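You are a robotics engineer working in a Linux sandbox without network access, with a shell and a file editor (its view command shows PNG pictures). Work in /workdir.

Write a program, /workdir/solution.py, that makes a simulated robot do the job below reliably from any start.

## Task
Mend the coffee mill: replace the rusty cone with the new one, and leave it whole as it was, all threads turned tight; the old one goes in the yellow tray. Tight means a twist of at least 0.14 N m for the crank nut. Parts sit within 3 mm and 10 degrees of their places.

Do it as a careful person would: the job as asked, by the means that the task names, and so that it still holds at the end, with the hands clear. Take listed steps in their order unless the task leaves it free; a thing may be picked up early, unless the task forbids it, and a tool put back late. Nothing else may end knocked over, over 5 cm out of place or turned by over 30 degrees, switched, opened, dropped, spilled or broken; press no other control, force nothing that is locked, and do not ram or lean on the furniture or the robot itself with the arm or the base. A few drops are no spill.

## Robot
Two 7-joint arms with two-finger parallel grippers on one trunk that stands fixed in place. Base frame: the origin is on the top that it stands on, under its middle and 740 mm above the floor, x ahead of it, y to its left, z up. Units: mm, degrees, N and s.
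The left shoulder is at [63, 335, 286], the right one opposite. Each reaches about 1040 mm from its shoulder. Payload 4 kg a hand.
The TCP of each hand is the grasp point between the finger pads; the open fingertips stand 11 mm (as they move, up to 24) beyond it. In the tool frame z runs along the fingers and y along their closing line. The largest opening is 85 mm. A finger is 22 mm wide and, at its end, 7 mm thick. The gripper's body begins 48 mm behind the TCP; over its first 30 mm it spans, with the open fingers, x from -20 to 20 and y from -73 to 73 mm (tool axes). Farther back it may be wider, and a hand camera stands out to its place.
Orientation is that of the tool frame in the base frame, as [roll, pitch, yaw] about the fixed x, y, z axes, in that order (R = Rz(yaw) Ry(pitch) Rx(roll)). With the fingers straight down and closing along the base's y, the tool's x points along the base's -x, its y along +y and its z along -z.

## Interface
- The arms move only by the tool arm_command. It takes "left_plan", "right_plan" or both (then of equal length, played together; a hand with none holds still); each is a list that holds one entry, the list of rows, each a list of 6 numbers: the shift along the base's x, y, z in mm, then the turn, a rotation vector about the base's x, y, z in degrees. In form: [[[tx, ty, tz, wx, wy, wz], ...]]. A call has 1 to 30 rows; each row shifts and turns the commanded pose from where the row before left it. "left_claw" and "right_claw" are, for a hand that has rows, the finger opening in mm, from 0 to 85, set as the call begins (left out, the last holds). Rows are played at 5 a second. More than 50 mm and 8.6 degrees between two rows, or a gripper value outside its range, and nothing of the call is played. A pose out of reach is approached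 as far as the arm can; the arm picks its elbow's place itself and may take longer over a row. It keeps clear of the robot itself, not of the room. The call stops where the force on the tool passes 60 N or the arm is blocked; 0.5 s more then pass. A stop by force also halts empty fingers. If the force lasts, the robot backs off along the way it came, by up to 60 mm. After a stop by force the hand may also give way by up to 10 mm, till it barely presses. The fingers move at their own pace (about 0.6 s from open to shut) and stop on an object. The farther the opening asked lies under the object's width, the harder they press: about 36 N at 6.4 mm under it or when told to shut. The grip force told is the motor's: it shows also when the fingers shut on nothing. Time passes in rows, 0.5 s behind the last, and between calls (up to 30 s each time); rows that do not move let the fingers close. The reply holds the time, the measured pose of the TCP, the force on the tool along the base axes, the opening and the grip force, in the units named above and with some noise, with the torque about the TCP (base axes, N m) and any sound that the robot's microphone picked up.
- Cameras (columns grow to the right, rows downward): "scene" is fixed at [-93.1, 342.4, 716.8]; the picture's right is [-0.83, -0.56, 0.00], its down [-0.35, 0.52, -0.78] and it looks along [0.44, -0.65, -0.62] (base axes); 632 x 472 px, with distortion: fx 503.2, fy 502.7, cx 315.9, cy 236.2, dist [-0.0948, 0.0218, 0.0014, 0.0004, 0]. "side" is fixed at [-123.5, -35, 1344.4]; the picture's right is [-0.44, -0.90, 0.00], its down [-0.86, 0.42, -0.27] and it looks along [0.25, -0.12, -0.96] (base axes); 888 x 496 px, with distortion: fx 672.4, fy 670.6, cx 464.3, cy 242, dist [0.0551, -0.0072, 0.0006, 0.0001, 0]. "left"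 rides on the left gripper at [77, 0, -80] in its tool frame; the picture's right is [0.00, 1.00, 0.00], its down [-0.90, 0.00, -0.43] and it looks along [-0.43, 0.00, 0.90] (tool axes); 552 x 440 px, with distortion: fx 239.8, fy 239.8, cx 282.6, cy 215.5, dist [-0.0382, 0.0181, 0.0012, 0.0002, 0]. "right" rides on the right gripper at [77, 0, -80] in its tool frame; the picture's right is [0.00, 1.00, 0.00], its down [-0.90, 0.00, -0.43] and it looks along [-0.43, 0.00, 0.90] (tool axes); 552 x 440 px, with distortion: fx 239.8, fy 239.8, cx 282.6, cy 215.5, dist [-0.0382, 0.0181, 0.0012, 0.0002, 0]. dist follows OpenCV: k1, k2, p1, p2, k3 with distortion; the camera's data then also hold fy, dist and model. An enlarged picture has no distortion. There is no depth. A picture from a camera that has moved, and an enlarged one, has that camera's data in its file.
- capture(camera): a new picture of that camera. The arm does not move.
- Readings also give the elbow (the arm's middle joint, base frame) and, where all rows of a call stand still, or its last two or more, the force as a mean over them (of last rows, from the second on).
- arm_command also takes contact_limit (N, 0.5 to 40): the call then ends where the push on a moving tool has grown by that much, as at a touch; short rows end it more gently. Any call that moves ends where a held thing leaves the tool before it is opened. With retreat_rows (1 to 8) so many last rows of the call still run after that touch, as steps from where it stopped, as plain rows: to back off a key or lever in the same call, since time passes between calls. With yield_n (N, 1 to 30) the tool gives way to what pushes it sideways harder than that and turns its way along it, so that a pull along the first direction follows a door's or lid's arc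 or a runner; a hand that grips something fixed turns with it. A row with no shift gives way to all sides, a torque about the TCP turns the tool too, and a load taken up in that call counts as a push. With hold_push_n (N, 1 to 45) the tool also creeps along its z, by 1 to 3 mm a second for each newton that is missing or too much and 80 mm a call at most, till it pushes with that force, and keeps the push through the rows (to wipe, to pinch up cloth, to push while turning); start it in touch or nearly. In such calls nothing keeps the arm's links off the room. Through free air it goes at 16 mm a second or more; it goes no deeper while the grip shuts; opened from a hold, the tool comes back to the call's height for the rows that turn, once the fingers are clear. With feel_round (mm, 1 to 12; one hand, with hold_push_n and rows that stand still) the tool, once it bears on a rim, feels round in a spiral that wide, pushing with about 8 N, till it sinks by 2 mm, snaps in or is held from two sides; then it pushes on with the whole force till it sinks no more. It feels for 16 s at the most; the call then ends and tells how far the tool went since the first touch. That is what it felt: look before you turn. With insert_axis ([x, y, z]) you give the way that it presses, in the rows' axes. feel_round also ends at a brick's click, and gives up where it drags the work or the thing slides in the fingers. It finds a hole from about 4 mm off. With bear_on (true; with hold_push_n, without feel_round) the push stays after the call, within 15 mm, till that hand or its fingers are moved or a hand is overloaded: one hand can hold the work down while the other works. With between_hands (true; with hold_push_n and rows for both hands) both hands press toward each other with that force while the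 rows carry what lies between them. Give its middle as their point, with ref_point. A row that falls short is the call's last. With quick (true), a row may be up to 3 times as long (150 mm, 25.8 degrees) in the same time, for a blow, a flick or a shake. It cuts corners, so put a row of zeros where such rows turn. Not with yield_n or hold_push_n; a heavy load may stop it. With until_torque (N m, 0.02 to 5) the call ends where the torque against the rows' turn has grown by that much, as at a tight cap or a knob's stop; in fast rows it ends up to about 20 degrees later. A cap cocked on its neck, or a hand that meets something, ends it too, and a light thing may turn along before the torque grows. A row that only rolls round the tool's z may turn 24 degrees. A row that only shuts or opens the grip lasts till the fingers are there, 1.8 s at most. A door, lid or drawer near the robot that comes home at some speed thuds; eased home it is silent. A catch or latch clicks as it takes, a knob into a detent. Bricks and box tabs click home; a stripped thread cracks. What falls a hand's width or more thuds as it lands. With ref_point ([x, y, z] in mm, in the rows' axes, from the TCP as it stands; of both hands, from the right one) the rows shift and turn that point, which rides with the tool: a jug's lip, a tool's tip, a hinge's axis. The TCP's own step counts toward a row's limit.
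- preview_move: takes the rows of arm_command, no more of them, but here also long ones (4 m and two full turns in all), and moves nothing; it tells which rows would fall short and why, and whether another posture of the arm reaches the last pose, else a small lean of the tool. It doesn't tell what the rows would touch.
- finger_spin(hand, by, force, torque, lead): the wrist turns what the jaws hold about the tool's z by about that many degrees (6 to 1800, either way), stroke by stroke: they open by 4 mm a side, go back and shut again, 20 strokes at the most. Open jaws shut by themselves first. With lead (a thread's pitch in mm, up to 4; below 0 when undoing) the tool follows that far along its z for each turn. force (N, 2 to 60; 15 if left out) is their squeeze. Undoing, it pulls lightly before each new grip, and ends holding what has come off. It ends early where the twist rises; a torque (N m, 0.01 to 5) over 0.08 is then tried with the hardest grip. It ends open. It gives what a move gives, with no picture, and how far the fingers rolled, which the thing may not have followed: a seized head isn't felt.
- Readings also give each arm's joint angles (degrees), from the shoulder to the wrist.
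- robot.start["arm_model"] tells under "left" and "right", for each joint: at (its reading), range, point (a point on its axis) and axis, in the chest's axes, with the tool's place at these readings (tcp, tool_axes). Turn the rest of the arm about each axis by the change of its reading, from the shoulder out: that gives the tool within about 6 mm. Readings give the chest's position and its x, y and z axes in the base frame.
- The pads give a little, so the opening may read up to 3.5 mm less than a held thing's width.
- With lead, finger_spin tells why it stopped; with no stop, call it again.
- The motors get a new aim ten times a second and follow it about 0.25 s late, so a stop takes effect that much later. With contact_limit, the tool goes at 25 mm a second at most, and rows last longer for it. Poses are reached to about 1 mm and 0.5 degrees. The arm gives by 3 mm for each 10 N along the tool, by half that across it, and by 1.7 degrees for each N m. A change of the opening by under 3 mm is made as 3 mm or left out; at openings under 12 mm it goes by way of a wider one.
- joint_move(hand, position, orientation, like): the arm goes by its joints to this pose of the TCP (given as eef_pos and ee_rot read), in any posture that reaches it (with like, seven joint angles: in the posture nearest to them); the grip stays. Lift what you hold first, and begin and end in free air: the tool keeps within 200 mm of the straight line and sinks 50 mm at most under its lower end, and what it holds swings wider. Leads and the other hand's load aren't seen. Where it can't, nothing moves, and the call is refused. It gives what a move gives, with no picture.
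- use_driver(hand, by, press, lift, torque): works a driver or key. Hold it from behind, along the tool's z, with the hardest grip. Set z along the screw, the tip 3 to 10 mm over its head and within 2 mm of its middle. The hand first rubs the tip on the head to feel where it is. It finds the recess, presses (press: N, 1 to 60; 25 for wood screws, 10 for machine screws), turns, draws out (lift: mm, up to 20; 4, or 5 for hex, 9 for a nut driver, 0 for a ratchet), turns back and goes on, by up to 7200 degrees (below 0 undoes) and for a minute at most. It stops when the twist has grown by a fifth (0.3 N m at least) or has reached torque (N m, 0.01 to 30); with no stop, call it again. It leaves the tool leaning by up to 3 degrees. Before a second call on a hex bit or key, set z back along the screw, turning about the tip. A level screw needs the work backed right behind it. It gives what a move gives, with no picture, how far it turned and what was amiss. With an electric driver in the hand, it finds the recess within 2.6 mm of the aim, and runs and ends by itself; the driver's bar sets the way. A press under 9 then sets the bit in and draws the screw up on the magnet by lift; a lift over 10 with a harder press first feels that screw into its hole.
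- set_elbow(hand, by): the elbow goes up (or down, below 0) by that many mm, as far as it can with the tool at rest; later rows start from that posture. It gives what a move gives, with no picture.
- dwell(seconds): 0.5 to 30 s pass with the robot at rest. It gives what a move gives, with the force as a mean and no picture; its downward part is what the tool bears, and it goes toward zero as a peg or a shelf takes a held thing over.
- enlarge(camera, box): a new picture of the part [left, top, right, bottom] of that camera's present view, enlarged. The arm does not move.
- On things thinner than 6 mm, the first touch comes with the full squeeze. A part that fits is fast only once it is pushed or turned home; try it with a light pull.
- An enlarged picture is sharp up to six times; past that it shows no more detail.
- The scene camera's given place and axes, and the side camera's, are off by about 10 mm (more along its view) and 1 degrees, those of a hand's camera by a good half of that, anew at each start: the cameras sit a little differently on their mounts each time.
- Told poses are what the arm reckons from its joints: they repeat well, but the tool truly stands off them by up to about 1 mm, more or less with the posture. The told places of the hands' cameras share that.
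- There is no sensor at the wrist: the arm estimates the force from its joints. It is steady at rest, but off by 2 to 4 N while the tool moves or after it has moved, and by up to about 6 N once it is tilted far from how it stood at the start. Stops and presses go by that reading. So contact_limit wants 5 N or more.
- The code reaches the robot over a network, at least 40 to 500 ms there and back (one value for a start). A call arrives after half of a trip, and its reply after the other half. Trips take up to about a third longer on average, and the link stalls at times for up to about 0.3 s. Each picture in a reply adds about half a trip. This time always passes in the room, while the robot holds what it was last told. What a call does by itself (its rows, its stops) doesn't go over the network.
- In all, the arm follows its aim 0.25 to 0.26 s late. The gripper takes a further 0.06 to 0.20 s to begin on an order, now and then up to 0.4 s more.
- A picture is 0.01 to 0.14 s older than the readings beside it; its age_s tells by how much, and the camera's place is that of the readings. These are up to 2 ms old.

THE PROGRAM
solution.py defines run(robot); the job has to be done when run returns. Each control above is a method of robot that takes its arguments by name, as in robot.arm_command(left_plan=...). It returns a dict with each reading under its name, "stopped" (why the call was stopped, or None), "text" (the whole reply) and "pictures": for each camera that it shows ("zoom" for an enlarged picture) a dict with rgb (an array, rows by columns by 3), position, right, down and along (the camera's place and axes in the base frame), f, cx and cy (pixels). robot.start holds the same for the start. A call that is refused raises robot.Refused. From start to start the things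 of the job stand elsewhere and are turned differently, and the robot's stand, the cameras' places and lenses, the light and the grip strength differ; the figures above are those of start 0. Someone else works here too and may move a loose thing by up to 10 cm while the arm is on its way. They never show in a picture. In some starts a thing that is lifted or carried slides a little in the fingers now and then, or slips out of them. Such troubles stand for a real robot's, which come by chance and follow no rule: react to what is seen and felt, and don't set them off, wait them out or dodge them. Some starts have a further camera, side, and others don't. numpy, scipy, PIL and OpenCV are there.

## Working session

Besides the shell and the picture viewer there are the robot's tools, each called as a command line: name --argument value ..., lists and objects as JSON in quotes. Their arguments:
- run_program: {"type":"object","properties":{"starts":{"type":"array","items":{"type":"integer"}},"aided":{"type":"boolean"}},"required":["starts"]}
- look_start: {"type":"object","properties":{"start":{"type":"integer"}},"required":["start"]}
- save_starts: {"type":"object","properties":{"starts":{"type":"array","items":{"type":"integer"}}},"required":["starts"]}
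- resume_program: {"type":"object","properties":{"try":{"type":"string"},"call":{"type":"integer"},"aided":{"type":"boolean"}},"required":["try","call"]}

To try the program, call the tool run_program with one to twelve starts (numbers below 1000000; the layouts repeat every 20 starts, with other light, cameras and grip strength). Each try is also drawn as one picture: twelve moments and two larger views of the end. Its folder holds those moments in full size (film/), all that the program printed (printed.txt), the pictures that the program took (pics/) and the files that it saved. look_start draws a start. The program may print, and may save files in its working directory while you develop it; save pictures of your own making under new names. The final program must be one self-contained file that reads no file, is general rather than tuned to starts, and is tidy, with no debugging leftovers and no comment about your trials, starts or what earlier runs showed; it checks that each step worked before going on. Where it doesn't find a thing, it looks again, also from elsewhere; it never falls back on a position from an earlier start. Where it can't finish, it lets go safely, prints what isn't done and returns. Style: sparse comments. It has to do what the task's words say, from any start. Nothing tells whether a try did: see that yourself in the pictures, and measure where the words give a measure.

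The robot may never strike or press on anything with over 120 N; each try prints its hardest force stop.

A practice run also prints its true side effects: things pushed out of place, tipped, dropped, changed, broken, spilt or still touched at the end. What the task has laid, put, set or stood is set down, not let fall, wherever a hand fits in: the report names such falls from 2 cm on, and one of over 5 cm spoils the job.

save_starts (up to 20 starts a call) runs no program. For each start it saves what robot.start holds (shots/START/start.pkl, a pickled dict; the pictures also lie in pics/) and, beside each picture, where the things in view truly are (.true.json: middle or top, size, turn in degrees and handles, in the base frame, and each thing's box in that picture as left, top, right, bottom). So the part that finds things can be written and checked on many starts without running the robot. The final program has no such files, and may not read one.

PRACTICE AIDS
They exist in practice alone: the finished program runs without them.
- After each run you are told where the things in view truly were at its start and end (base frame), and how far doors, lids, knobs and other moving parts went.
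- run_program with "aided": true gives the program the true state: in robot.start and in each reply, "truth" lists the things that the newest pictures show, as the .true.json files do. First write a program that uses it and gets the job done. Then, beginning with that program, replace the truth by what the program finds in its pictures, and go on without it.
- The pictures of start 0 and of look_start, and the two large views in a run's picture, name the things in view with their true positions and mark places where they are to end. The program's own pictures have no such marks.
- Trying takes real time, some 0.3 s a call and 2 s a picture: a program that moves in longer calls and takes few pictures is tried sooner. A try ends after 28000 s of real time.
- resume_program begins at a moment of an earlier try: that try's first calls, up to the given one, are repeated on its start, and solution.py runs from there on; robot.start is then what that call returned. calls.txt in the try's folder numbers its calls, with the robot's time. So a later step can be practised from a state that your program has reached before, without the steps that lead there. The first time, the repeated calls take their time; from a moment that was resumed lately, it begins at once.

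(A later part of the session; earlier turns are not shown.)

run_program --starts '[100,101,102,103,104,105,106,107,108,109,110,111]'

```text
start 100: the program ran to its end; ended at 745 s after 449 calls; force stops 0; side effects: none; picture: runs/031_start100/film.png
truly, at the start (base frame, mm): coffee mill middle [214.0, -219.0, 63.0], turned -64.0 degrees; new cone middle [251.0, 8.0, 17.0], turned 30.0 degrees; bridge bar middle [214.0, -219.0, 93.0], turned -63.0 degrees; mill crank middle [178.0, -237.0, 121.0], turned -153.0 degrees; crank nut middle [214.0, -219.0, 125.0], turned -64.0 degrees; rusty cone middle [214.0, -219.0, 67.0], turned -64.0 degrees; scrap top [242.0, -406.0, 4.0], turned -107.0 degrees; splash guard middle [572.0, 12.0, 12.0], turned -90.0 degrees; fondue lid middle [447.0, 42.0, 15.0], turned -90.0 degrees; leaflet middle [491.0, -301.0, 133.0], turned -107.0 degrees; green fondue fork middle [534.0, 199.0, 15.0], turned 0.0 degrees; fondue pot middle [652.0, 147.0, 28.0], turned -90.0 degrees; blue fondue fork middle [498.0, 199.0, 15.0], turned 0.0 degrees; white fondue fork middle [462.0, 199.0, 15.0], turned 0.0 degrees; yellow fondue fork middle [426.0, 199.0, 15.0], turned 0.0 degrees; fork rest middle [482.0, 192.0, 6.0], turned -90.0 degrees
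truly, at the end (base frame, mm): coffee mill middle [214.0, -219.0, 63.0], turned -64.0 degrees; new cone middle [214.0, -218.0, 67.0], turned 21.0 degrees; bridge bar middle [214.0, -218.0, 93.0], turned -64.0 degrees; mill crank middle [178.0, -237.0, 121.0], turned -154.0 degrees; crank nut middle [214.0, -219.0, 125.0], turned -88.0 degrees; rusty cone middle [242.0, -408.0, 21.0], turned 26.0 degrees; scrap top [242.0, -406.0, 4.0], turned -107.0 degrees; yellow tray middle [242.0, -406.0, 11.0], turned -107.0 degrees; leaflet middle [491.0, -301.0, 133.0], turned -107.0 degrees
Trouble: the rusty cone slipped out of the fingers.
Looking for the rusty cone.
The nut stands at 115.0 mm and has borne 0.35 N m.
The mill is mended.

start 101: the program ran to its end; ended at 821 s after 502 calls; force stops 0; side effects: none; picture: runs/031_start101/film.png
truly, at the start (base frame, mm): coffee mill middle [187.0, 28.0, 63.0], turned -80.0 degrees; new cone middle [265.0, 142.0, 17.0], turned -106.0 degrees; bridge bar middle [187.0, 28.0, 93.0], turned -80.0 degrees; mill crank middle [147.0, 21.0, 121.0], turned -170.0 degrees; crank nut middle [187.0, 28.0, 125.0], turned -80.0 degrees; rusty cone middle [187.0, 28.0, 67.0], turned -80.0 degrees; scrap top [264.0, -216.0, 4.0], turned -125.0 degrees; fondue lid middle [497.0, 242.0, 15.0], turned -90.0 degrees; leaflet middle [494.0, -172.0, 133.0], turned -99.0 degrees; yellow fondue fork middle [476.0, 399.0, 15.0], turned 0.0 degrees; splash guard middle [622.0, 212.0, 12.0], turned -90.0 degrees; white fondue fork middle [512.0, 399.0, 15.0], turned 0.0 degrees; blue fondue fork middle [548.0, 399.0, 15.0], turned 0.0 degrees; green fondue fork middle [584.0, 399.0, 15.0], turned 0.0 degrees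; fork rest middle [532.0, 392.0, 6.0], turned -90.0 degrees; yellow tray middle [264.0, -216.0, 11.0], turned -125.0 degrees
truly, at the end (base frame, mm): coffee mill middle [187.0, 28.0, 63.0], turned -80.0 degrees; new cone middle [187.0, 28.0, 67.0], turned -119.0 degrees; bridge bar middle [187.0, 28.0, 93.0], turned -80.0 degrees; mill crank middle [148.0, 22.0, 121.0], turned -172.0 degrees; crank nut middle [187.0, 28.0, 125.0], turned -59.0 degrees; rusty cone middle [264.0, -216.0, 21.0], turned -60.0 degrees; scrap top [264.0, -216.0, 4.0], turned -125.0 degrees; yellow tray middle [264.0, -216.0, 11.0], turned -125.0 degrees; leaflet middle [494.0, -172.0, 133.0], turned -99.0 degrees
Trouble: the crank touched down too soon.
Trouble: the rusty cone slipped out of the fingers.
Looking for the rusty cone.
Trouble: the rusty cone slipped out of the fingers.
Looking for the rusty cone.
Looking for the rusty cone.
The nut stands at 114.4 mm and has borne 0.35 N m.
The mill is mended.

start 102: the program ran to its end; ended at 748 s after 422 calls; force stops 0; side effects: none; picture: runs/031_start102/film.png
truly, at the start (base frame, mm): coffee mill middle [133.0, -117.0, 63.0], turned -89.0 degrees; new cone middle [38.0, 156.0, 17.0], turned -170.0 degrees; bridge bar middle [133.0, -117.0, 93.0], turned -89.0 degrees; mill crank middle [93.0, -118.0, 121.0], turned -179.0 degrees; crank nut middle [133.0, -117.0, 125.0], turned -89.0 degrees; rusty cone middle [133.0, -117.0, 67.0], turned -89.0 degrees; scrap top [297.0, -26.0, 4.0], turned -56.0 degrees; leaflet middle [473.0, 154.0, 133.0], turned -63.0 degrees; yellow tray middle [297.0, -26.0, 11.0], turned -56.0 degrees
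truly, at the end (base frame, mm): coffee mill middle [133.0, -117.0, 63.0], turned -89.0 degrees; new cone middle [133.0, -118.0, 67.0], turned 118.0 degrees; bridge bar middle [133.0, -118.0, 93.0], turned -89.0 degrees; mill crank middle [93.0, -117.0, 121.0], turned 179.0 degrees; crank nut middle [133.0, -117.0, 125.0], turned 82.0 degrees; rusty cone middle [297.0, -27.0, 21.0], turned 70.0 degrees; scrap top [297.0, -26.0, 4.0], turned -56.0 degrees; yellow tray middle [297.0, -26.0, 11.0], turned -56.0 degrees; leaflet middle [473.0, 154.0, 133.0], turned -63.0 degrees
The nut stands at 115.2 mm and has borne 0.35 N m.
The mill is mended.

start 103: the program ran to its end; ended at 764 s after 428 calls; force stops 0; side effects: none; picture: runs/031_start103/film.png
truly, at the start (base frame, mm): coffee mill middle [263.0, 25.0, 63.0], turned -63.0 degrees; new cone middle [111.0, 118.0, 17.0], turned -72.0 degrees; bridge bar middle [263.0, 25.0, 93.0], turned -63.0 degrees; mill crank middle [227.0, 7.0, 121.0], turned -153.0 degrees; crank nut middle [263.0, 25.0, 125.0], turned -63.0 degrees; rusty cone middle [263.0, 25.0, 67.0], turned -63.0 degrees; scrap top [438.0, -78.0, 4.0], turned -41.0 degrees; leaflet middle [534.0, 143.0, 133.0], turned -65.0 degrees; splash guard middle [360.0, 448.0, 12.0], turned -45.0 degrees; fondue lid middle [251.0, 381.0, 15.0], turned -45.0 degrees; yellow tray middle [438.0, -78.0, 11.0], turned -41.0 degrees
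truly, at the end (base frame, mm): coffee mill middle [263.0, 25.0, 63.0], turned -64.0 degrees; new cone middle [263.0, 25.0, 67.0], turned -105.0 degrees; bridge bar middle [263.0, 25.0, 93.0], turned -63.0 degrees; mill crank middle [227.0, 7.0, 121.0], turned -154.0 degrees; crank nut middle [263.0, 25.0, 125.0], turned -57.0 degrees; rusty cone middle [438.0, -78.0, 21.0], turned -140.0 degrees; scrap top [438.0, -78.0, 4.0], turned -41.0 degrees; yellow tray middle [438.0, -78.0, 11.0], turned -41.0 degrees; leaflet middle [534.0, 143.0, 133.0], turned -65.0 degrees
Trouble: the crank slipped out of the fingers.
Looking for the crank.
The nut stands at 115.3 mm and has borne 0.35 N m.
The mill is mended.

start 104: the program ran to its end; ended at 758 s after 394 calls; force stops 0; side effects: none; picture: runs/031_start104/film.png
truly, at the start (base frame, mm): coffee mill middle [195.0, -64.0, 63.0], turned -100.0 degrees; new cone middle [319.0, -182.0, 17.0], turned 114.0 degrees; bridge bar middle [195.0, -64.0, 93.0], turned -100.0 degrees; mill crank middle [155.0, -57.0, 121.0], turned 171.0 degrees; crank nut middle [195.0, -64.0, 125.0], turned -100.0 degrees; rusty cone middle [195.0, -64.0, 67.0], turned -100.0 degrees; scrap top [229.0, -207.0, 4.0], turned -89.0 degrees; leaflet middle [526.0, -197.0, 133.0], turned -110.0 degrees; fondue lid middle [497.0, 142.0, 15.0], turned -90.0 degrees; yellow tray middle [229.0, -207.0, 11.0], turned -89.0 degrees; splash guard middle [622.0, 112.0, 12.0], turned -90.0 degrees
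truly, at the end (base frame, mm): coffee mill middle [194.0, -64.0, 63.0], turned -100.0 degrees; new cone middle [194.0, -64.0, 67.0], turned 143.0 degrees; bridge bar middle [194.0, -64.0, 93.0], turned -100.0 degrees; mill crank middle [155.0, -57.0, 121.0], turned 169.0 degrees; crank nut middle [194.0, -64.0, 125.0], turned -147.0 degrees; rusty cone middle [229.0, -206.0, 21.0], turned -51.0 degrees; scrap top [229.0, -207.0, 4.0], turned -89.0 degrees; yellow tray middle [229.0, -207.0, 11.0], turned -89.0 degrees; leaflet middle [526.0, -197.0, 133.0], turned -110.0 degrees
Trouble: the mill has been moved.
The nut stands at 115.5 mm and has borne 0.35 N m.
The mill is mended.

start 105: the program ran to its end; ended at 713 s after 420 calls; force stops 0; side effects: none; picture: runs/031_start105/film.png
truly, at the start (base frame, mm): coffee mill middle [181.0, -24.0, 63.0], turned -87.0 degrees; new cone middle [304.0, 174.0, 17.0], turned 15.0 degrees; bridge bar middle [181.0, -24.0, 93.0], turned -87.0 degrees; mill crank middle [141.0, -26.0, 121.0], turned -177.0 degrees; crank nut middle [181.0, -24.0, 125.0], turned -87.0 degrees; rusty cone middle [181.0, -24.0, 67.0], turned -87.0 degrees; scrap top [203.0, -238.0, 4.0], turned -117.0 degrees; leaflet middle [465.0, -158.0, 133.0], turned -105.0 degrees; fondue lid middle [447.0, 192.0, 15.0], turned -90.0 degrees; yellow tray middle [203.0, -238.0, 11.0], turned -117.0 degrees; splash guard middle [572.0, 162.0, 12.0], turned -90.0 degrees; yellow fondue fork middle [426.0, 349.0, 15.0], turned 0.0 degrees
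truly, at the end (base frame, mm): coffee mill middle [181.0, -24.0, 63.0], turned -87.0 degrees; new cone middle [182.0, -24.0, 67.0], turned -7.0 degrees; bridge bar middle [181.0, -23.0, 93.0], turned -87.0 degrees; mill crank middle [142.0, -26.0, 121.0], turned -177.0 degrees; crank nut middle [181.0, -24.0, 125.0], turned 175.0 degrees; rusty cone middle [203.0, -238.0, 21.0], turned -102.0 degrees; scrap top [203.0, -238.0, 4.0], turned -117.0 degrees; yellow tray middle [203.0, -238.0, 11.0], turned -117.0 degrees; leaflet middle [465.0, -158.0, 133.0], turned -105.0 degrees
Trouble: the new cone slipped out of the fingers.
Looking for the new cone.
The nut stands at 114.7 mm and has borne 0.35 N m.
The mill is mended.

start 106: the program ran to its end; ended at 795 s after 419 calls; force stops 0; side effects: none; picture: runs/031_start106/film.png
truly, at the start (base frame, mm): coffee mill middle [158.0, -118.0, 63.0], turned -122.0 degrees; new cone middle [289.0, -61.0, 17.0], turned 124.0 degrees; bridge bar middle [158.0, -118.0, 93.0], turned -122.0 degrees; mill crank middle [124.0, -97.0, 121.0], turned 149.0 degrees; crank nut middle [158.0, -118.0, 125.0], turned -122.0 degrees; rusty cone middle [158.0, -118.0, 67.0], turned -122.0 degrees; scrap top [218.0, -373.0, 4.0], turned -103.0 degrees; leaflet middle [487.0, -315.0, 133.0], turned -107.0 degrees; fondue lid middle [447.0, 42.0, 15.0], turned -90.0 degrees; splash guard middle [572.0, 12.0, 12.0], turned -90.0 degrees; white fondue fork middle [462.0, 199.0, 15.0], turned 0.0 degrees; yellow fondue fork middle [426.0, 199.0, 15.0], turned 0.0 degrees; blue fondue fork middle [498.0, 199.0, 15.0], turned 0.0 degrees; green fondue fork middle [534.0, 199.0, 15.0], turned 0.0 degrees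; yellow tray middle [218.0, -373.0, 11.0], turned -103.0 degrees; fork rest middle [482.0, 192.0, 6.0], turned -90.0 degrees
truly, at the end (base frame, mm): coffee mill middle [158.0, -118.0, 63.0], turned -122.0 degrees; new cone middle [158.0, -119.0, 67.0], turned 167.0 degrees; bridge bar middle [158.0, -119.0, 93.0], turned -121.0 degrees; mill crank middle [124.0, -97.0, 121.0], turned 148.0 degrees; crank nut middle [158.0, -118.0, 125.0], turned -132.0 degrees; rusty cone middle [218.0, -373.0, 21.0], turned -126.0 degrees; scrap top [218.0, -373.0, 4.0], turned -103.0 degrees; yellow tray middle [218.0, -373.0, 11.0], turned -103.0 degrees; leaflet middle [487.0, -315.0, 133.0], turned -107.0 degrees
The nut stands at 114.2 mm and has borne 0.35 N m.
The mill is mended.

start 107: the program ran to its end; ended at 696 s after 422 calls; force stops 0; side effects: none; picture: runs/031_start107/film.png
truly, at the start (base frame, mm): coffee mill middle [182.0, 110.0, 63.0], turned -10.0 degrees; new cone middle [42.0, 216.0, 17.0], turned 123.0 degrees; bridge bar middle [182.0, 110.0, 93.0], turned -10.0 degrees; mill crank middle [175.0, 70.0, 121.0], turned -100.0 degrees; crank nut middle [182.0, 110.0, 125.0], turned -10.0 degrees; rusty cone middle [182.0, 110.0, 67.0], turned -10.0 degrees; scrap top [355.0, -19.0, 4.0], turned -46.0 degrees; yellow tray middle [355.0, -19.0, 11.0], turned -46.0 degrees; leaflet middle [438.0, 238.0, 133.0], turned -60.0 degrees; splash guard middle [289.0, 519.0, 12.0], turned -45.0 degrees; fondue lid middle [180.0, 452.0, 15.0], turned -45.0 degrees; fondue pot middle [251.0, 671.0, 28.0], turned -45.0 degrees; green fondue fork middle [131.0, 625.0, 15.0], turned 45.0 degrees; blue fondue fork middle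 [106.0, 599.0, 15.0], turned 45.0 degrees
truly, at the end (base frame, mm): coffee mill middle [182.0, 110.0, 63.0], turned -10.0 degrees; new cone middle [182.0, 110.0, 67.0], turned -123.0 degrees; bridge bar middle [181.0, 110.0, 93.0], turned -10.0 degrees; mill crank middle [174.0, 71.0, 121.0], turned -102.0 degrees; crank nut middle [182.0, 110.0, 125.0], turned 12.0 degrees; rusty cone middle [355.0, -17.0, 21.0], turned -82.0 degrees; scrap top [355.0, -19.0, 4.0], turned -46.0 degrees; yellow tray middle [355.0, -19.0, 11.0], turned -46.0 degrees; leaflet middle [438.0, 238.0, 133.0], turned -60.0 degrees
The nut stands at 114.1 mm and has borne 0.35 N m.
The mill is mended.

start 108: the program ran to its end; ended at 672 s after 408 calls; force stops 0; side effects: none; picture: runs/031_start108/film.png
truly, at the start (base frame, mm): coffee mill middle [158.0, -54.0, 63.0], turned -105.0 degrees; new cone middle [290.0, 0.0, 17.0], turned -104.0 degrees; bridge bar middle [158.0, -54.0, 93.0], turned -105.0 degrees; mill crank middle [119.0, -44.0, 121.0], turned 166.0 degrees; crank nut middle [158.0, -54.0, 125.0], turned -105.0 degrees; rusty cone middle [158.0, -54.0, 67.0], turned -105.0 degrees; scrap top [309.0, -286.0, 4.0], turned -92.0 degrees; leaflet middle [543.0, -193.0, 133.0], turned -105.0 degrees; splash guard middle [622.0, 112.0, 12.0], turned -90.0 degrees; fondue lid middle [497.0, 142.0, 15.0], turned -90.0 degrees; yellow tray middle [309.0, -286.0, 11.0], turned -92.0 degrees; blue fondue fork middle [548.0, 299.0, 15.0], turned 0.0 degrees; white fondue fork middle [512.0, 299.0, 15.0], turned 0.0 degrees; green fondue fork middle [584.0, 299.0, 15.0], turned 0.0 degrees; yellow fondue fork middle [476.0, 299.0, 15.0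], turned 0.0 degrees; fondue pot middle [702.0, 247.0, 28.0], turned -90.0 degrees
truly, at the end (base frame, mm): coffee mill middle [158.0, -54.0, 63.0], turned -105.0 degrees; new cone middle [158.0, -55.0, 67.0], turned -23.0 degrees; bridge bar middle [158.0, -55.0, 93.0], turned -105.0 degrees; mill crank middle [120.0, -43.0, 121.0], turned 162.0 degrees; crank nut middle [158.0, -54.0, 125.0], turned -109.0 degrees; rusty cone middle [309.0, -287.0, 21.0], turned -145.0 degrees; scrap top [309.0, -286.0, 4.0], turned -92.0 degrees; yellow tray middle [309.0, -286.0, 11.0], turned -92.0 degrees; leaflet middle [543.0, -193.0, 133.0], turned -105.0 degrees
Trouble: the crank has shifted in the fingers.
The nut stands at 114.9 mm and has borne 0.35 N m.
The mill is mended.

start 109: the program ran to its end; ended at 728 s after 401 calls; force stops 0; side effects: none; picture: runs/031_start109/film.png
truly, at the start (base frame, mm): coffee mill middle [169.0, -51.0, 63.0], turned -113.0 degrees; new cone middle [489.0, 55.0, 17.0], turned -119.0 degrees; bridge bar middle [169.0, -51.0, 93.0], turned -113.0 degrees; mill crank middle [132.0, -35.0, 121.0], turned 157.0 degrees; crank nut middle [169.0, -51.0, 125.0], turned -113.0 degrees; rusty cone middle [169.0, -51.0, 67.0], turned -113.0 degrees; scrap top [210.0, -226.0, 4.0], turned -98.0 degrees; leaflet middle [508.0, -226.0, 133.0], turned -105.0 degrees; splash guard middle [622.0, 162.0, 12.0], turned -90.0 degrees; fondue lid middle [497.0, 192.0, 15.0], turned -90.0 degrees; yellow tray middle [210.0, -226.0, 11.0], turned -98.0 degrees; blue fondue fork middle [548.0, 349.0, 15.0], turned 0.0 degrees; white fondue fork middle [512.0, 349.0, 15.0], turned 0.0 degrees; green fondue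 fork middle [584.0, 349.0, 15.0], turned 0.0 degrees; yellow fondue fork middle [476.0, 349.0, 15.0], turned 0.0 degrees; fondue pot middle [702.0, 297.0, 28.0], turned -90.0 degrees
truly, at the end (base frame, mm): coffee mill middle [169.0, -51.0, 63.0], turned -113.0 degrees; new cone middle [169.0, -50.0, 67.0], turned 128.0 degrees; bridge bar middle [169.0, -51.0, 93.0], turned -113.0 degrees; mill crank middle [133.0, -33.0, 121.0], turned 154.0 degrees; crank nut middle [169.0, -51.0, 125.0], turned 105.0 degrees; rusty cone middle [210.0, -226.0, 21.0], turned -47.0 degrees; scrap top [210.0, -226.0, 4.0], turned -98.0 degrees; yellow tray middle [210.0, -226.0, 11.0], turned -98.0 degrees; leaflet middle [508.0, -226.0, 133.0], turned -105.0 degrees
Trouble: the crank has shifted in the fingers.
The nut stands at 114.9 mm and has borne 0.35 N m.
The mill is mended.

start 110: the program ran to its end; ended at 723 s after 424 calls; force stops 0; side effects: none; picture: runs/031_start110/film.png
truly, at the start (base frame, mm): coffee mill middle [191.0, -62.0, 63.0], turned -101.0 degrees; new cone middle [271.0, 176.0, 17.0], turned -89.0 degrees; bridge bar middle [191.0, -62.0, 93.0], turned -101.0 degrees; mill crank middle [152.0, -55.0, 121.0], turned 170.0 degrees; crank nut middle [191.0, -62.0, 125.0], turned -101.0 degrees; rusty cone middle [191.0, -62.0, 67.0], turned -101.0 degrees; scrap top [193.0, -234.0, 4.0], turned -108.0 degrees; leaflet middle [457.0, -178.0, 133.0], turned -105.0 degrees; fondue lid middle [447.0, 192.0, 15.0], turned -90.0 degrees; splash guard middle [572.0, 162.0, 12.0], turned -90.0 degrees; yellow fondue fork middle [426.0, 349.0, 15.0], turned 0.0 degrees; white fondue fork middle [462.0, 349.0, 15.0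], turned 0.0 degrees; blue fondue fork middle [498.0, 349.0, 15.0], turned 0.0 degrees; yellow tray middle [193.0, -234.0, 11.0], turned -108.0 degrees
truly, at the end (base frame, mm): coffee mill middle [191.0, -62.0, 63.0], turned -101.0 degrees; new cone middle [191.0, -62.0, 67.0], turned -69.0 degrees; bridge bar middle [191.0, -62.0, 93.0], turned -100.0 degrees; mill crank middle [152.0, -54.0, 121.0], turned 169.0 degrees; crank nut middle [191.0, -62.0, 125.0], turned -149.0 degrees; rusty cone middle [192.0, -234.0, 21.0], turned -40.0 degrees; scrap top [193.0, -234.0, 4.0], turned -108.0 degrees; yellow tray middle [193.0, -234.0, 11.0], turned -108.0 degrees; leaflet middle [457.0, -178.0, 133.0], turned -105.0 degrees
Trouble: the crank was not where it had been.
Looking for the crank.
The nut stands at 114.6 mm and has borne 0.35 N m.
The mill is mended.

start 111: the program ran to its end; ended at 855 s after 473 calls; force stops 0; side effects: none; picture: runs/031_start111/film.png
truly, at the start (base frame, mm): coffee mill middle [202.0, -183.0, 63.0], turned -129.0 degrees; new cone middle [267.0, -12.0, 17.0], turned 114.0 degrees; bridge bar middle [202.0, -183.0, 93.0], turned -129.0 degrees; mill crank middle [170.0, -158.0, 121.0], turned 141.0 degrees; crank nut middle [202.0, -183.0, 125.0], turned -129.0 degrees; rusty cone middle [202.0, -183.0, 67.0], turned -129.0 degrees; scrap top [195.0, -398.0, 4.0], turned -112.0 degrees; splash guard middle [572.0, 12.0, 12.0], turned -90.0 degrees; fondue lid middle [447.0, 42.0, 15.0], turned -90.0 degrees; leaflet middle [487.0, -319.0, 133.0], turned -108.0 degrees; green fondue fork middle [534.0, 199.0, 15.0], turned 0.0 degrees; fondue pot middle [652.0, 147.0, 28.0], turned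 -90.0 degrees; blue fondue fork middle [498.0, 199.0, 15.0], turned 0.0 degrees; white fondue fork middle [462.0, 199.0, 15.0], turned 0.0 degrees; yellow fondue fork middle [426.0, 199.0, 15.0], turned 0.0 degrees; fork rest middle [482.0, 192.0, 6.0], turned -90.0 degrees
truly, at the end (base frame, mm): coffee mill middle [202.0, -183.0, 63.0], turned -129.0 degrees; new cone middle [202.0, -183.0, 67.0], turned -166.0 degrees; bridge bar middle [201.0, -183.0, 93.0], turned -129.0 degrees; mill crank middle [171.0, -158.0, 121.0], turned 140.0 degrees; crank nut middle [201.0, -183.0, 125.0], turned -48.0 degrees; rusty cone middle [195.0, -399.0, 21.0], turned 145.0 degrees; scrap top [195.0, -398.0, 4.0], turned -112.0 degrees; yellow tray middle [195.0, -398.0, 11.0], turned -112.0 degrees; leaflet middle [487.0, -319.0, 133.0], turned -108.0 degrees
Trouble: the crank was not where it had been.
Looking for the crank.
The nut stands at 114.9 mm and has borne 0.35 N m.
The mill is mended.
```

View /workdir/runs/031_start101/film.png

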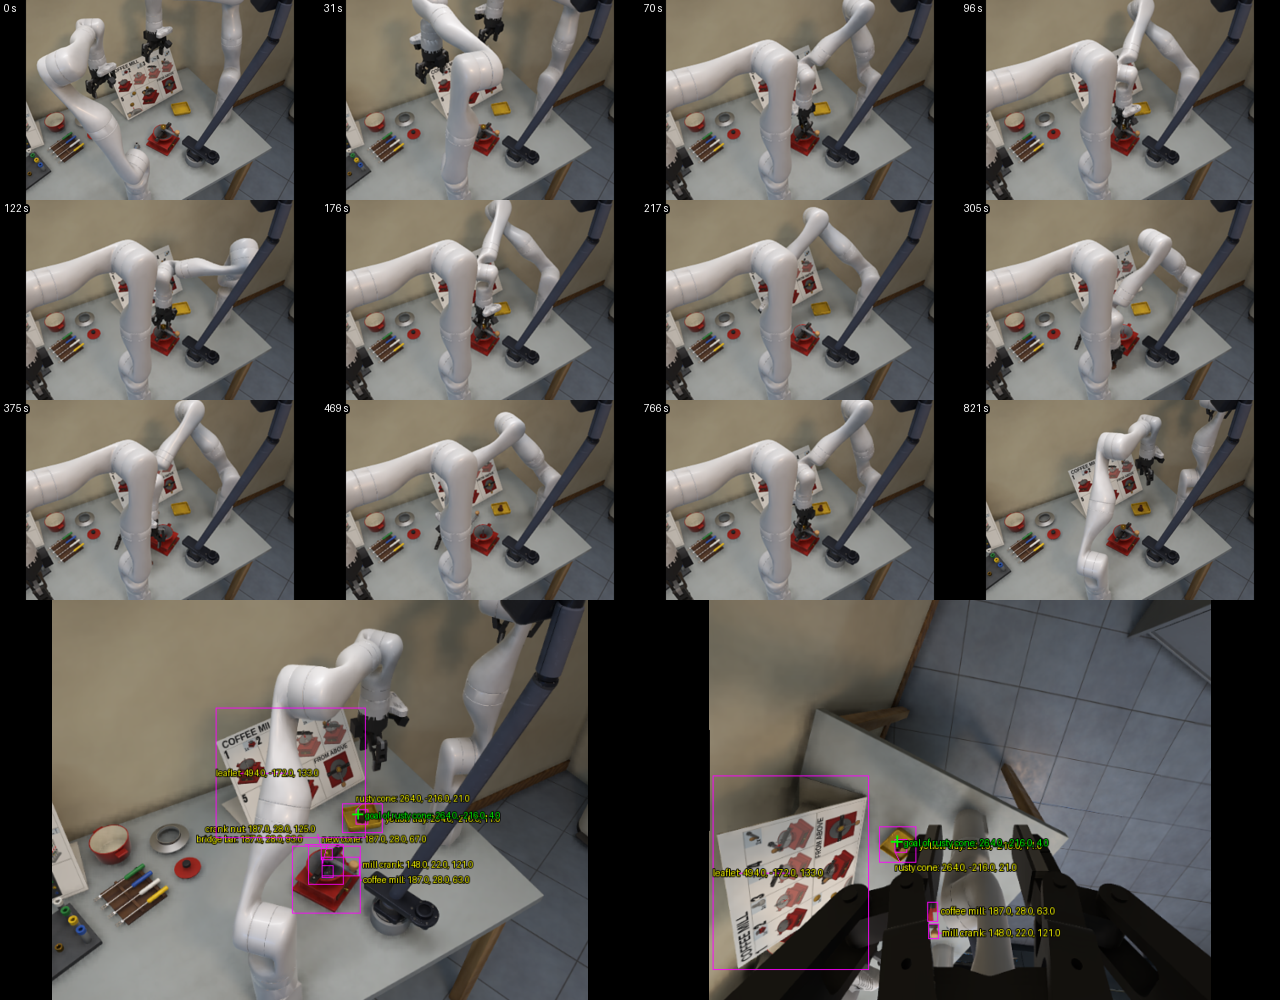

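```bash
cd /workdir; ls runs/031_start101 | head; cat runs/031_start101/printed.txt; head -5 runs/031_start101/calls.txt | cut -c1-250; cat tr.sh; df -h . | tail -1
```

```text
calls.txt
film
film.png
pics
printed.txt
solution.py
Trouble: the crank touched down too soon.
Trouble: the rusty cone slipped out of the fingers.
Looking for the rusty cone.
Trouble: the rusty cone slipped out of the fingers.
Looking for the rusty cone.
Looking for the rusty cone.
The nut stands at 114.4 mm and has borne 0.35 N m.
The mill is mended.
1 1.8 s arm_command
2 4.0 s arm_command
3 10.6 s arm_command
4 11.9 s arm_command
5 14.1 s set_elbow
#!/bin/bash
# tr.sh RUN from to [all]
f=/workdir/runs/$1/trace.txt
if [ "$4" = all ]; then cat $f; else grep -v "arm_command\|set_elbow\|Looking" $f; fi | awk -F'[# ]' -v a=$2 -v b=$3 '$2>=a && $2<=b' | cut -c1-${W:-230}
/dev/vda        252G  9.9G   72G  13% /
```

run_program --starts '[112,113,114,115,116,117,118,119,127,141,165,198]'

```text
start 112: the program ran to its end; ended at 748 s after 465 calls; force stops 0; side effects: none; picture: runs/032_start112/film.png
truly, at the start (base frame, mm): coffee mill middle [180.0, 47.0, 63.0], turned -118.0 degrees; new cone middle [307.0, 212.0, 17.0], turned 58.0 degrees; bridge bar middle [180.0, 47.0, 93.0], turned -118.0 degrees; mill crank middle [145.0, 66.0, 121.0], turned 152.0 degrees; crank nut middle [180.0, 47.0, 125.0], turned -118.0 degrees; rusty cone middle [180.0, 47.0, 67.0], turned -118.0 degrees; scrap top [193.0, -123.0, 4.0], turned -61.0 degrees; leaflet middle [443.0, -107.0, 133.0], turned -107.0 degrees; blue fondue fork middle [448.0, 399.0, 15.0], turned 0.0 degrees; green fondue fork middle [484.0, 399.0, 15.0], turned 0.0 degrees; white fondue fork middle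 [412.0, 399.0, 15.0], turned 0.0 degrees; yellow fondue fork middle [376.0, 399.0, 15.0], turned 0.0 degrees; fondue lid middle [397.0, 242.0, 15.0], turned -90.0 degrees; fork rest middle [432.0, 392.0, 6.0], turned -90.0 degrees; splash guard middle [522.0, 212.0, 12.0], turned -90.0 degrees; fondue pot middle [602.0, 347.0, 28.0], turned -90.0 degrees
truly, at the end (base frame, mm): coffee mill middle [180.0, 47.0, 63.0], turned -118.0 degrees; new cone middle [180.0, 46.0, 67.0], turned -32.0 degrees; bridge bar middle [180.0, 46.0, 93.0], turned -118.0 degrees; mill crank middle [146.0, 68.0, 121.0], turned 148.0 degrees; crank nut middle [180.0, 47.0, 125.0], turned 85.0 degrees; rusty cone middle [194.0, -123.0, 21.0], turned -99.0 degrees; scrap top [193.0, -123.0, 4.0], turned -61.0 degrees; yellow tray middle [193.0, -123.0, 11.0], turned -61.0 degrees; leaflet middle [443.0, -107.0, 133.0], turned -107.0 degrees
Trouble: the rusty cone slipped out of the fingers.
Looking for the rusty cone.
Trouble: the rusty cone has shifted in the fingers.
The nut stands at 114.9 mm and has borne 0.35 N m.
The mill is mended.

start 113: the program ran to its end; ended at 702 s after 428 calls; force stops 0; side effects: none; picture: runs/032_start113/film.png
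truly, at the start (base frame, mm): coffee mill middle [204.0, 135.0, 63.0], turned -33.0 degrees; new cone middle [217.0, -4.0, 17.0], turned -96.0 degrees; bridge bar middle [204.0, 135.0, 93.0], turned -33.0 degrees; mill crank middle [183.0, 101.0, 121.0], turned -123.0 degrees; crank nut middle [204.0, 135.0, 125.0], turned -33.0 degrees; rusty cone middle [204.0, 135.0, 67.0], turned -33.0 degrees; scrap top [222.0, -157.0, 4.0], turned -95.0 degrees; leaflet middle [472.0, -55.0, 133.0], turned -106.0 degrees; fondue lid middle [447.0, 292.0, 15.0], turned -90.0 degrees; yellow tray middle [222.0, -157.0, 11.0], turned -95.0 degrees; yellow fondue fork middle [426.0, 449.0, 15.0], turned 0.0 degrees; splash guard middle [572.0, 262.0, 12.0], turned -90.0 degrees; white fondue fork middle [462.0, 449.0, 15.0], turned 0.0 degrees; blue fondue fork middle [498.0, 449.0, 15.0], turned 0.0 degrees; green fondue fork middle [534.0, 449.0, 15.0], turned 0.0 degrees; fork rest middle [482.0, 442.0, 6.0], turned -90.0 degrees
truly, at the end (base frame, mm): coffee mill middle [204.0, 135.0, 63.0], turned -33.0 degrees; new cone middle [204.0, 135.0, 67.0], turned -121.0 degrees; bridge bar middle [205.0, 135.0, 93.0], turned -33.0 degrees; mill crank middle [181.0, 103.0, 121.0], turned -127.0 degrees; crank nut middle [204.0, 135.0, 125.0], turned 21.0 degrees; rusty cone middle [223.0, -156.0, 21.0], turned -11.0 degrees; scrap top [222.0, -157.0, 4.0], turned -95.0 degrees; yellow tray middle [222.0, -157.0, 11.0], turned -95.0 degrees; leaflet middle [472.0, -55.0, 133.0], turned -106.0 degrees
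The nut stands at 114.8 mm and has borne 0.35 N m.
The mill is mended.

start 114: the program ran to its end; ended at 952 s after 505 calls; force stops 0; side effects: none; picture: runs/032_start114/film.png
truly, at the start (base frame, mm): coffee mill middle [189.0, 81.0, 63.0], turned -131.0 degrees; new cone middle [405.0, 122.0, 17.0], turned 176.0 degrees; bridge bar middle [189.0, 81.0, 93.0], turned -131.0 degrees; mill crank middle [158.0, 107.0, 121.0], turned 139.0 degrees; crank nut middle [189.0, 81.0, 125.0], turned -131.0 degrees; rusty cone middle [189.0, 81.0, 67.0], turned -131.0 degrees; scrap top [209.0, -147.0, 4.0], turned 95.0 degrees; leaflet middle [478.0, -171.0, 133.0], turned -104.0 degrees; fondue lid middle [447.0, 192.0, 15.0], turned -90.0 degrees; yellow fondue fork middle [426.0, 349.0, 15.0], turned 0.0 degrees; white fondue fork middle [462.0, 349.0, 15.0], turned 0.0 degrees
truly, at the end (base frame, mm): coffee mill middle [189.0, 81.0, 63.0], turned -131.0 degrees; new cone middle [189.0, 80.0, 67.0], turned 70.0 degrees; bridge bar middle [188.0, 81.0, 93.0], turned -131.0 degrees; mill crank middle [160.0, 108.0, 121.0], turned 136.0 degrees; crank nut middle [189.0, 81.0, 125.0], turned -156.0 degrees; rusty cone middle [209.0, -146.0, 21.0], turned -128.0 degrees; scrap top [209.0, -147.0, 4.0], turned 95.0 degrees; yellow tray middle [209.0, -147.0, 11.0], turned 95.0 degrees; leaflet middle [478.0, -171.0, 133.0], turned -104.0 degrees
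Looking for the new cone.
The nut stands at 114.3 mm and has borne 0.35 N m.
The mill is mended.

start 115: the program ran to its end; ended at 761 s after 455 calls; force stops 0; side effects: none; picture: runs/032_start115/film.png
truly, at the start (base frame, mm): coffee mill middle [213.0, -10.0, 63.0], turned -45.0 degrees; new cone middle [322.0, 158.0, 17.0], turned 131.0 degrees; bridge bar middle [213.0, -10.0, 93.0], turned -45.0 degrees; mill crank middle [185.0, -38.0, 121.0], turned -135.0 degrees; crank nut middle [213.0, -10.0, 125.0], turned -45.0 degrees; rusty cone middle [213.0, -10.0, 67.0], turned -45.0 degrees; scrap top [242.0, -205.0, 4.0], turned -119.0 degrees; leaflet middle [530.0, -159.0, 133.0], turned -108.0 degrees; fondue lid middle [497.0, 242.0, 15.0], turned -90.0 degrees; yellow tray middle [242.0, -205.0, 11.0], turned -119.0 degrees; yellow fondue fork middle [476.0, 399.0, 15.0], turned 0.0 degrees; splash guard middle [622.0, 212.0, 12.0], turned -90.0 degrees; white fondue fork middle [512.0, 399.0, 15.0], turned 0.0 degrees; blue fondue fork middle [548.0, 399.0, 15.0], turned 0.0 degrees; green fondue fork middle [584.0, 399.0, 15.0], turned 0.0 degrees; fork rest middle [532.0, 392.0, 6.0], turned -90.0 degrees
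truly, at the end (base frame, mm): coffee mill middle [213.0, -10.0, 63.0], turned -46.0 degrees; new cone middle [213.0, -10.0, 67.0], turned 121.0 degrees; bridge bar middle [213.0, -10.0, 93.0], turned -45.0 degrees; mill crank middle [184.0, -37.0, 121.0], turned -137.0 degrees; crank nut middle [213.0, -10.0, 125.0], turned -164.0 degrees; rusty cone middle [242.0, -206.0, 21.0], turned -142.0 degrees; scrap top [242.0, -205.0, 4.0], turned -119.0 degrees; yellow tray middle [242.0, -205.0, 11.0], turned -119.0 degrees; leaflet middle [530.0, -159.0, 133.0], turned -108.0 degrees
Trouble: the new cone was not where it had been.
Looking for the new cone.
Trouble: the new cone slipped out of the fingers.
Looking for the new cone.
The nut stands at 115.7 mm and has borne 0.35 N m.
The mill is mended.

start 116: the program ran to its end; ended at 835 s after 440 calls; force stops 0; side effects: none; picture: runs/032_start116/film.png
truly, at the start (base frame, mm): coffee mill middle [229.0, 3.0, 63.0], turned -56.0 degrees; new cone middle [176.0, 190.0, 17.0], turned 8.0 degrees; bridge bar middle [229.0, 3.0, 93.0], turned -56.0 degrees; mill crank middle [196.0, -19.0, 121.0], turned -146.0 degrees; crank nut middle [229.0, 3.0, 125.0], turned -56.0 degrees; rusty cone middle [229.0, 3.0, 67.0], turned -56.0 degrees; scrap top [380.0, -82.0, 4.0], turned -82.0 degrees; yellow tray middle [380.0, -82.0, 11.0], turned -82.0 degrees; leaflet middle [507.0, 159.0, 133.0], turned -57.0 degrees; fondue lid middle [251.0, 381.0, 15.0], turned -45.0 degrees
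truly, at the end (base frame, mm): coffee mill middle [229.0, 3.0, 63.0], turned -56.0 degrees; new cone middle [230.0, 3.0, 67.0], turned 26.0 degrees; bridge bar middle [230.0, 3.0, 93.0], turned -56.0 degrees; mill crank middle [196.0, -18.0, 121.0], turned -148.0 degrees; crank nut middle [229.0, 3.0, 125.0], turned 59.0 degrees; rusty cone middle [380.0, -82.0, 21.0], turned -45.0 degrees; scrap top [380.0, -82.0, 4.0], turned -82.0 degrees; yellow tray middle [380.0, -82.0, 11.0], turned -82.0 degrees; leaflet middle [507.0, 159.0, 133.0], turned -57.0 degrees
Trouble: the new cone slipped out of the fingers.
Looking for the new cone.
The nut stands at 115.0 mm and has borne 0.28 N m.
The mill is mended.

start 117: the program ran to its end; ended at 641 s after 389 calls; force stops 0; side effects: none; picture: runs/032_start117/film.png
truly, at the start (base frame, mm): coffee mill middle [260.0, 17.0, 63.0], turned 22.0 degrees; new cone middle [209.0, 183.0, 17.0], turned 51.0 degrees; bridge bar middle [260.0, 17.0, 93.0], turned 22.0 degrees; mill crank middle [275.0, -20.0, 121.0], turned -67.0 degrees; crank nut middle [260.0, 17.0, 125.0], turned 22.0 degrees; rusty cone middle [260.0, 17.0, 67.0], turned 22.0 degrees; scrap top [406.0, -62.0, 4.0], turned -45.0 degrees; leaflet middle [556.0, 121.0, 133.0], turned -63.0 degrees; yellow tray middle [406.0, -62.0, 11.0], turned -45.0 degrees; fondue lid middle [251.0, 381.0, 15.0], turned -45.0 degrees
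truly, at the end (base frame, mm): coffee mill middle [260.0, 17.0, 63.0], turned 22.0 degrees; new cone middle [260.0, 17.0, 67.0], turned 66.0 degrees; bridge bar middle [260.0, 17.0, 93.0], turned 23.0 degrees; mill crank middle [274.0, -21.0, 121.0], turned -70.0 degrees; crank nut middle [260.0, 17.0, 125.0], turned 1.0 degrees; rusty cone middle [405.0, -62.0, 21.0], turned -59.0 degrees; scrap top [406.0, -62.0, 4.0], turned -45.0 degrees; yellow tray middle [406.0, -62.0, 11.0], turned -45.0 degrees; leaflet middle [556.0, 121.0, 133.0], turned -63.0 degrees
The nut stands at 114.9 mm and has borne 0.35 N m.
The mill is mended.

start 118: the program ran to its end; ended at 786 s after 414 calls; force stops 0; side effects: none; picture: runs/032_start118/film.png
truly, at the start (base frame, mm): coffee mill middle [217.0, 109.0, 63.0], turned -34.0 degrees; new cone middle [322.0, 11.0, 17.0], turned 99.0 degrees; bridge bar middle [217.0, 109.0, 93.0], turned -34.0 degrees; mill crank middle [195.0, 75.0, 121.0], turned -124.0 degrees; crank nut middle [217.0, 109.0, 125.0], turned -34.0 degrees; rusty cone middle [217.0, 109.0, 67.0], turned -34.0 degrees; scrap top [371.0, -118.0, 4.0], turned -47.0 degrees; leaflet middle [523.0, 175.0, 133.0], turned -64.0 degrees; yellow tray middle [371.0, -118.0, 11.0], turned -47.0 degrees
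truly, at the end (base frame, mm): coffee mill middle [217.0, 109.0, 63.0], turned -34.0 degrees; new cone middle [217.0, 109.0, 67.0], turned 129.0 degrees; bridge bar middle [217.0, 109.0, 93.0], turned -34.0 degrees; mill crank middle [193.0, 77.0, 121.0], turned -127.0 degrees; crank nut middle [217.0, 109.0, 125.0], turned 125.0 degrees; rusty cone middle [371.0, -118.0, 21.0], turned 51.0 degrees; scrap top [371.0, -118.0, 4.0], turned -47.0 degrees; yellow tray middle [371.0, -118.0, 11.0], turned -47.0 degrees; leaflet middle [523.0, 175.0, 133.0], turned -64.0 degrees
Trouble: the crank nut was not where it had been.
Looking for the crank nut.
The nut stands at 114.4 mm and has borne 0.35 N m.
The mill is mended.

start 119: the program ran to its end; ended at 701 s after 380 calls; force stops 0; side effects: none; picture: runs/032_start119/film.png
truly, at the start (base frame, mm): coffee mill middle [216.0, -29.0, 63.0], turned -101.0 degrees; new cone middle [324.0, 170.0, 17.0], turned -120.0 degrees; bridge bar middle [217.0, -29.0, 93.0], turned -101.0 degrees; mill crank middle [177.0, -22.0, 121.0], turned 169.0 degrees; crank nut middle [216.0, -29.0, 125.0], turned -101.0 degrees; rusty cone middle [217.0, -29.0, 67.0], turned -101.0 degrees; scrap top [264.0, -215.0, 4.0], turned -86.0 degrees; leaflet middle [523.0, -126.0, 133.0], turned -102.0 degrees; yellow tray middle [264.0, -215.0, 11.0], turned -86.0 degrees; fondue lid middle [497.0, 242.0, 15.0], turned -90.0 degrees; splash guard middle [622.0, 212.0, 12.0], turned -90.0 degrees; yellow fondue fork middle [476.0, 399.0, 15.0], turned 0.0 degrees
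truly, at the end (base frame, mm): coffee mill middle [216.0, -29.0, 63.0], turned -101.0 degrees; new cone middle [216.0, -30.0, 67.0], turned -98.0 degrees; bridge bar middle [216.0, -30.0, 93.0], turned -101.0 degrees; mill crank middle [177.0, -21.0, 121.0], turned 167.0 degrees; crank nut middle [216.0, -29.0, 125.0], turned -130.0 degrees; rusty cone middle [265.0, -216.0, 21.0], turned -145.0 degrees; scrap top [265.0, -215.0, 4.0], turned -86.0 degrees; yellow tray middle [265.0, -215.0, 11.0], turned -86.0 degrees; leaflet middle [523.0, -126.0, 133.0], turned -102.0 degrees
The nut stands at 115.2 mm and has borne 0.35 N m.
The mill is mended.

start 127: the program ran to its end; ended at 675 s after 402 calls; force stops 0; side effects: none; picture: runs/032_start127/film.png
truly, at the start (base frame, mm): coffee mill middle [182.0, 110.0, 63.0], turned -10.0 degrees; new cone middle [42.0, 216.0, 17.0], turned 123.0 degrees; bridge bar middle [182.0, 110.0, 93.0], turned -10.0 degrees; mill crank middle [175.0, 70.0, 121.0], turned -100.0 degrees; crank nut middle [182.0, 110.0, 125.0], turned -10.0 degrees; rusty cone middle [182.0, 110.0, 67.0], turned -10.0 degrees; scrap top [355.0, -19.0, 4.0], turned -46.0 degrees; leaflet middle [438.0, 238.0, 133.0], turned -60.0 degrees; yellow tray middle [355.0, -19.0, 11.0], turned -46.0 degrees; splash guard middle [290.0, 519.0, 12.0], turned -45.0 degrees
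truly, at the end (base frame, mm): coffee mill middle [182.0, 110.0, 63.0], turned -10.0 degrees; new cone middle [182.0, 110.0, 67.0], turned -88.0 degrees; bridge bar middle [181.0, 110.0, 93.0], turned -10.0 degrees; mill crank middle [173.0, 71.0, 121.0], turned -103.0 degrees; crank nut middle [182.0, 110.0, 125.0], turned 55.0 degrees; rusty cone middle [355.0, -19.0, 21.0], turned 44.0 degrees; scrap top [355.0, -19.0, 4.0], turned -46.0 degrees; yellow tray middle [355.0, -19.0, 11.0], turned -46.0 degrees; leaflet middle [438.0, 238.0, 133.0], turned -60.0 degrees
The nut stands at 114.2 mm and has borne 0.35 N m.
The mill is mended.

start 141: the program ran to its end; ended at 685 s after 413 calls; force stops 0; side effects: none; picture: runs/032_start141/film.png
truly, at the start (base frame, mm): coffee mill middle [187.0, 28.0, 63.0], turned -80.0 degrees; new cone middle [265.0, 142.0, 17.0], turned -106.0 degrees; bridge bar middle [187.0, 28.0, 93.0], turned -80.0 degrees; mill crank middle [147.0, 21.0, 121.0], turned -170.0 degrees; crank nut middle [187.0, 28.0, 125.0], turned -80.0 degrees; rusty cone middle [187.0, 28.0, 67.0], turned -80.0 degrees; scrap top [264.0, -216.0, 4.0], turned -125.0 degrees; leaflet middle [494.0, -172.0, 133.0], turned -99.0 degrees; fondue lid middle [497.0, 242.0, 15.0], turned -90.0 degrees; yellow fondue fork middle [476.0, 399.0, 15.0], turned 0.0 degrees; white fondue fork middle [512.0, 399.0, 15.0], turned 0.0 degrees; yellow tray middle [264.0, -216.0, 11.0], turned -125.0 degrees; splash guard middle [622.0, 212.0, 12.0], turned -90.0 degrees; blue fondue fork middle [548.0, 399.0, 15.0], turned 0.0 degrees; green fondue fork middle [584.0, 399.0, 15.0], turned 0.0 degrees; fork rest middle [532.0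, 392.0, 6.0], turned -90.0 degrees
truly, at the end (base frame, mm): coffee mill middle [187.0, 28.0, 63.0], turned -80.0 degrees; new cone middle [187.0, 28.0, 67.0], turned -118.0 degrees; bridge bar middle [187.0, 28.0, 93.0], turned -80.0 degrees; mill crank middle [148.0, 22.0, 121.0], turned -172.0 degrees; crank nut middle [187.0, 28.0, 125.0], turned -74.0 degrees; rusty cone middle [265.0, -215.0, 21.0], turned -90.0 degrees; scrap top [264.0, -216.0, 4.0], turned -125.0 degrees; yellow tray middle [264.0, -216.0, 11.0], turned -125.0 degrees; leaflet middle [494.0, -172.0, 133.0], turned -99.0 degrees
The nut stands at 115.2 mm and has borne 0.35 N m.
The mill is mended.

start 165: the program ran to its end; ended at 680 s after 392 calls; force stops 0; side effects: none; picture: runs/032_start165/film.png
truly, at the start (base frame, mm): coffee mill middle [181.0, -24.0, 63.0], turned -87.0 degrees; new cone middle [304.0, 174.0, 17.0], turned 15.0 degrees; bridge bar middle [181.0, -24.0, 93.0], turned -87.0 degrees; mill crank middle [141.0, -26.0, 121.0], turned -177.0 degrees; crank nut middle [181.0, -24.0, 125.0], turned -87.0 degrees; rusty cone middle [181.0, -24.0, 67.0], turned -87.0 degrees; scrap top [203.0, -238.0, 4.0], turned -117.0 degrees; leaflet middle [465.0, -158.0, 133.0], turned -105.0 degrees; yellow tray middle [203.0, -238.0, 11.0], turned -117.0 degrees; fondue lid middle [447.0, 192.0, 15.0], turned -90.0 degrees; splash guard middle [572.0, 162.0, 12.0], turned -90.0 degrees; yellow fondue fork middle [426.0, 349.0, 15.0], turned 0.0 degrees; white fondue fork middle [462.0, 349.0, 15.0], turned 0.0 degrees
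truly, at the end (base frame, mm): coffee mill middle [181.0, -24.0, 63.0], turned -87.0 degrees; new cone middle [181.0, -24.0, 67.0], turned 35.0 degrees; bridge bar middle [181.0, -24.0, 93.0], turned -87.0 degrees; mill crank middle [142.0, -26.0, 121.0], turned -178.0 degrees; crank nut middle [181.0, -24.0, 125.0], turned -66.0 degrees; rusty cone middle [203.0, -239.0, 21.0], turned -110.0 degrees; scrap top [203.0, -238.0, 4.0], turned -117.0 degrees; yellow tray middle [203.0, -238.0, 11.0], turned -117.0 degrees; leaflet middle [465.0, -158.0, 133.0], turned -105.0 degrees
The nut stands at 114.1 mm and has borne 0.35 N m.
The mill is mended.

start 198: the program ran to its end; ended at 684 s after 419 calls; force stops 0; side effects: none; picture: runs/032_start198/film.png
truly, at the start (base frame, mm): coffee mill middle [217.0, 109.0, 63.0], turned -34.0 degrees; new cone middle [322.0, 11.0, 17.0], turned 99.0 degrees; bridge bar middle [217.0, 109.0, 93.0], turned -34.0 degrees; mill crank middle [195.0, 75.0, 121.0], turned -124.0 degrees; crank nut middle [217.0, 109.0, 125.0], turned -34.0 degrees; rusty cone middle [217.0, 109.0, 67.0], turned -34.0 degrees; scrap top [371.0, -118.0, 4.0], turned -47.0 degrees; leaflet middle [523.0, 175.0, 133.0], turned -64.0 degrees; fondue lid middle [251.0, 381.0, 15.0], turned -45.0 degrees; splash guard middle [360.0, 448.0, 12.0], turned -45.0 degrees; yellow tray middle [371.0, -118.0, 11.0], turned -47.0 degrees
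truly, at the end (base frame, mm): coffee mill middle [217.0, 109.0, 63.0], turned -34.0 degrees; new cone middle [217.0, 109.0, 67.0], turned -156.0 degrees; bridge bar middle [217.0, 109.0, 93.0], turned -34.0 degrees; mill crank middle [195.0, 76.0, 121.0], turned -125.0 degrees; crank nut middle [217.0, 109.0, 125.0], turned -10.0 degrees; rusty cone middle [371.0, -117.0, 21.0], turned -106.0 degrees; scrap top [371.0, -118.0, 4.0], turned -47.0 degrees; yellow tray middle [371.0, -118.0, 11.0], turned -47.0 degrees; leaflet middle [523.0, 175.0, 133.0], turned -64.0 degrees
The nut stands at 115.1 mm and has borne 0.35 N m.
The mill is mended.
```

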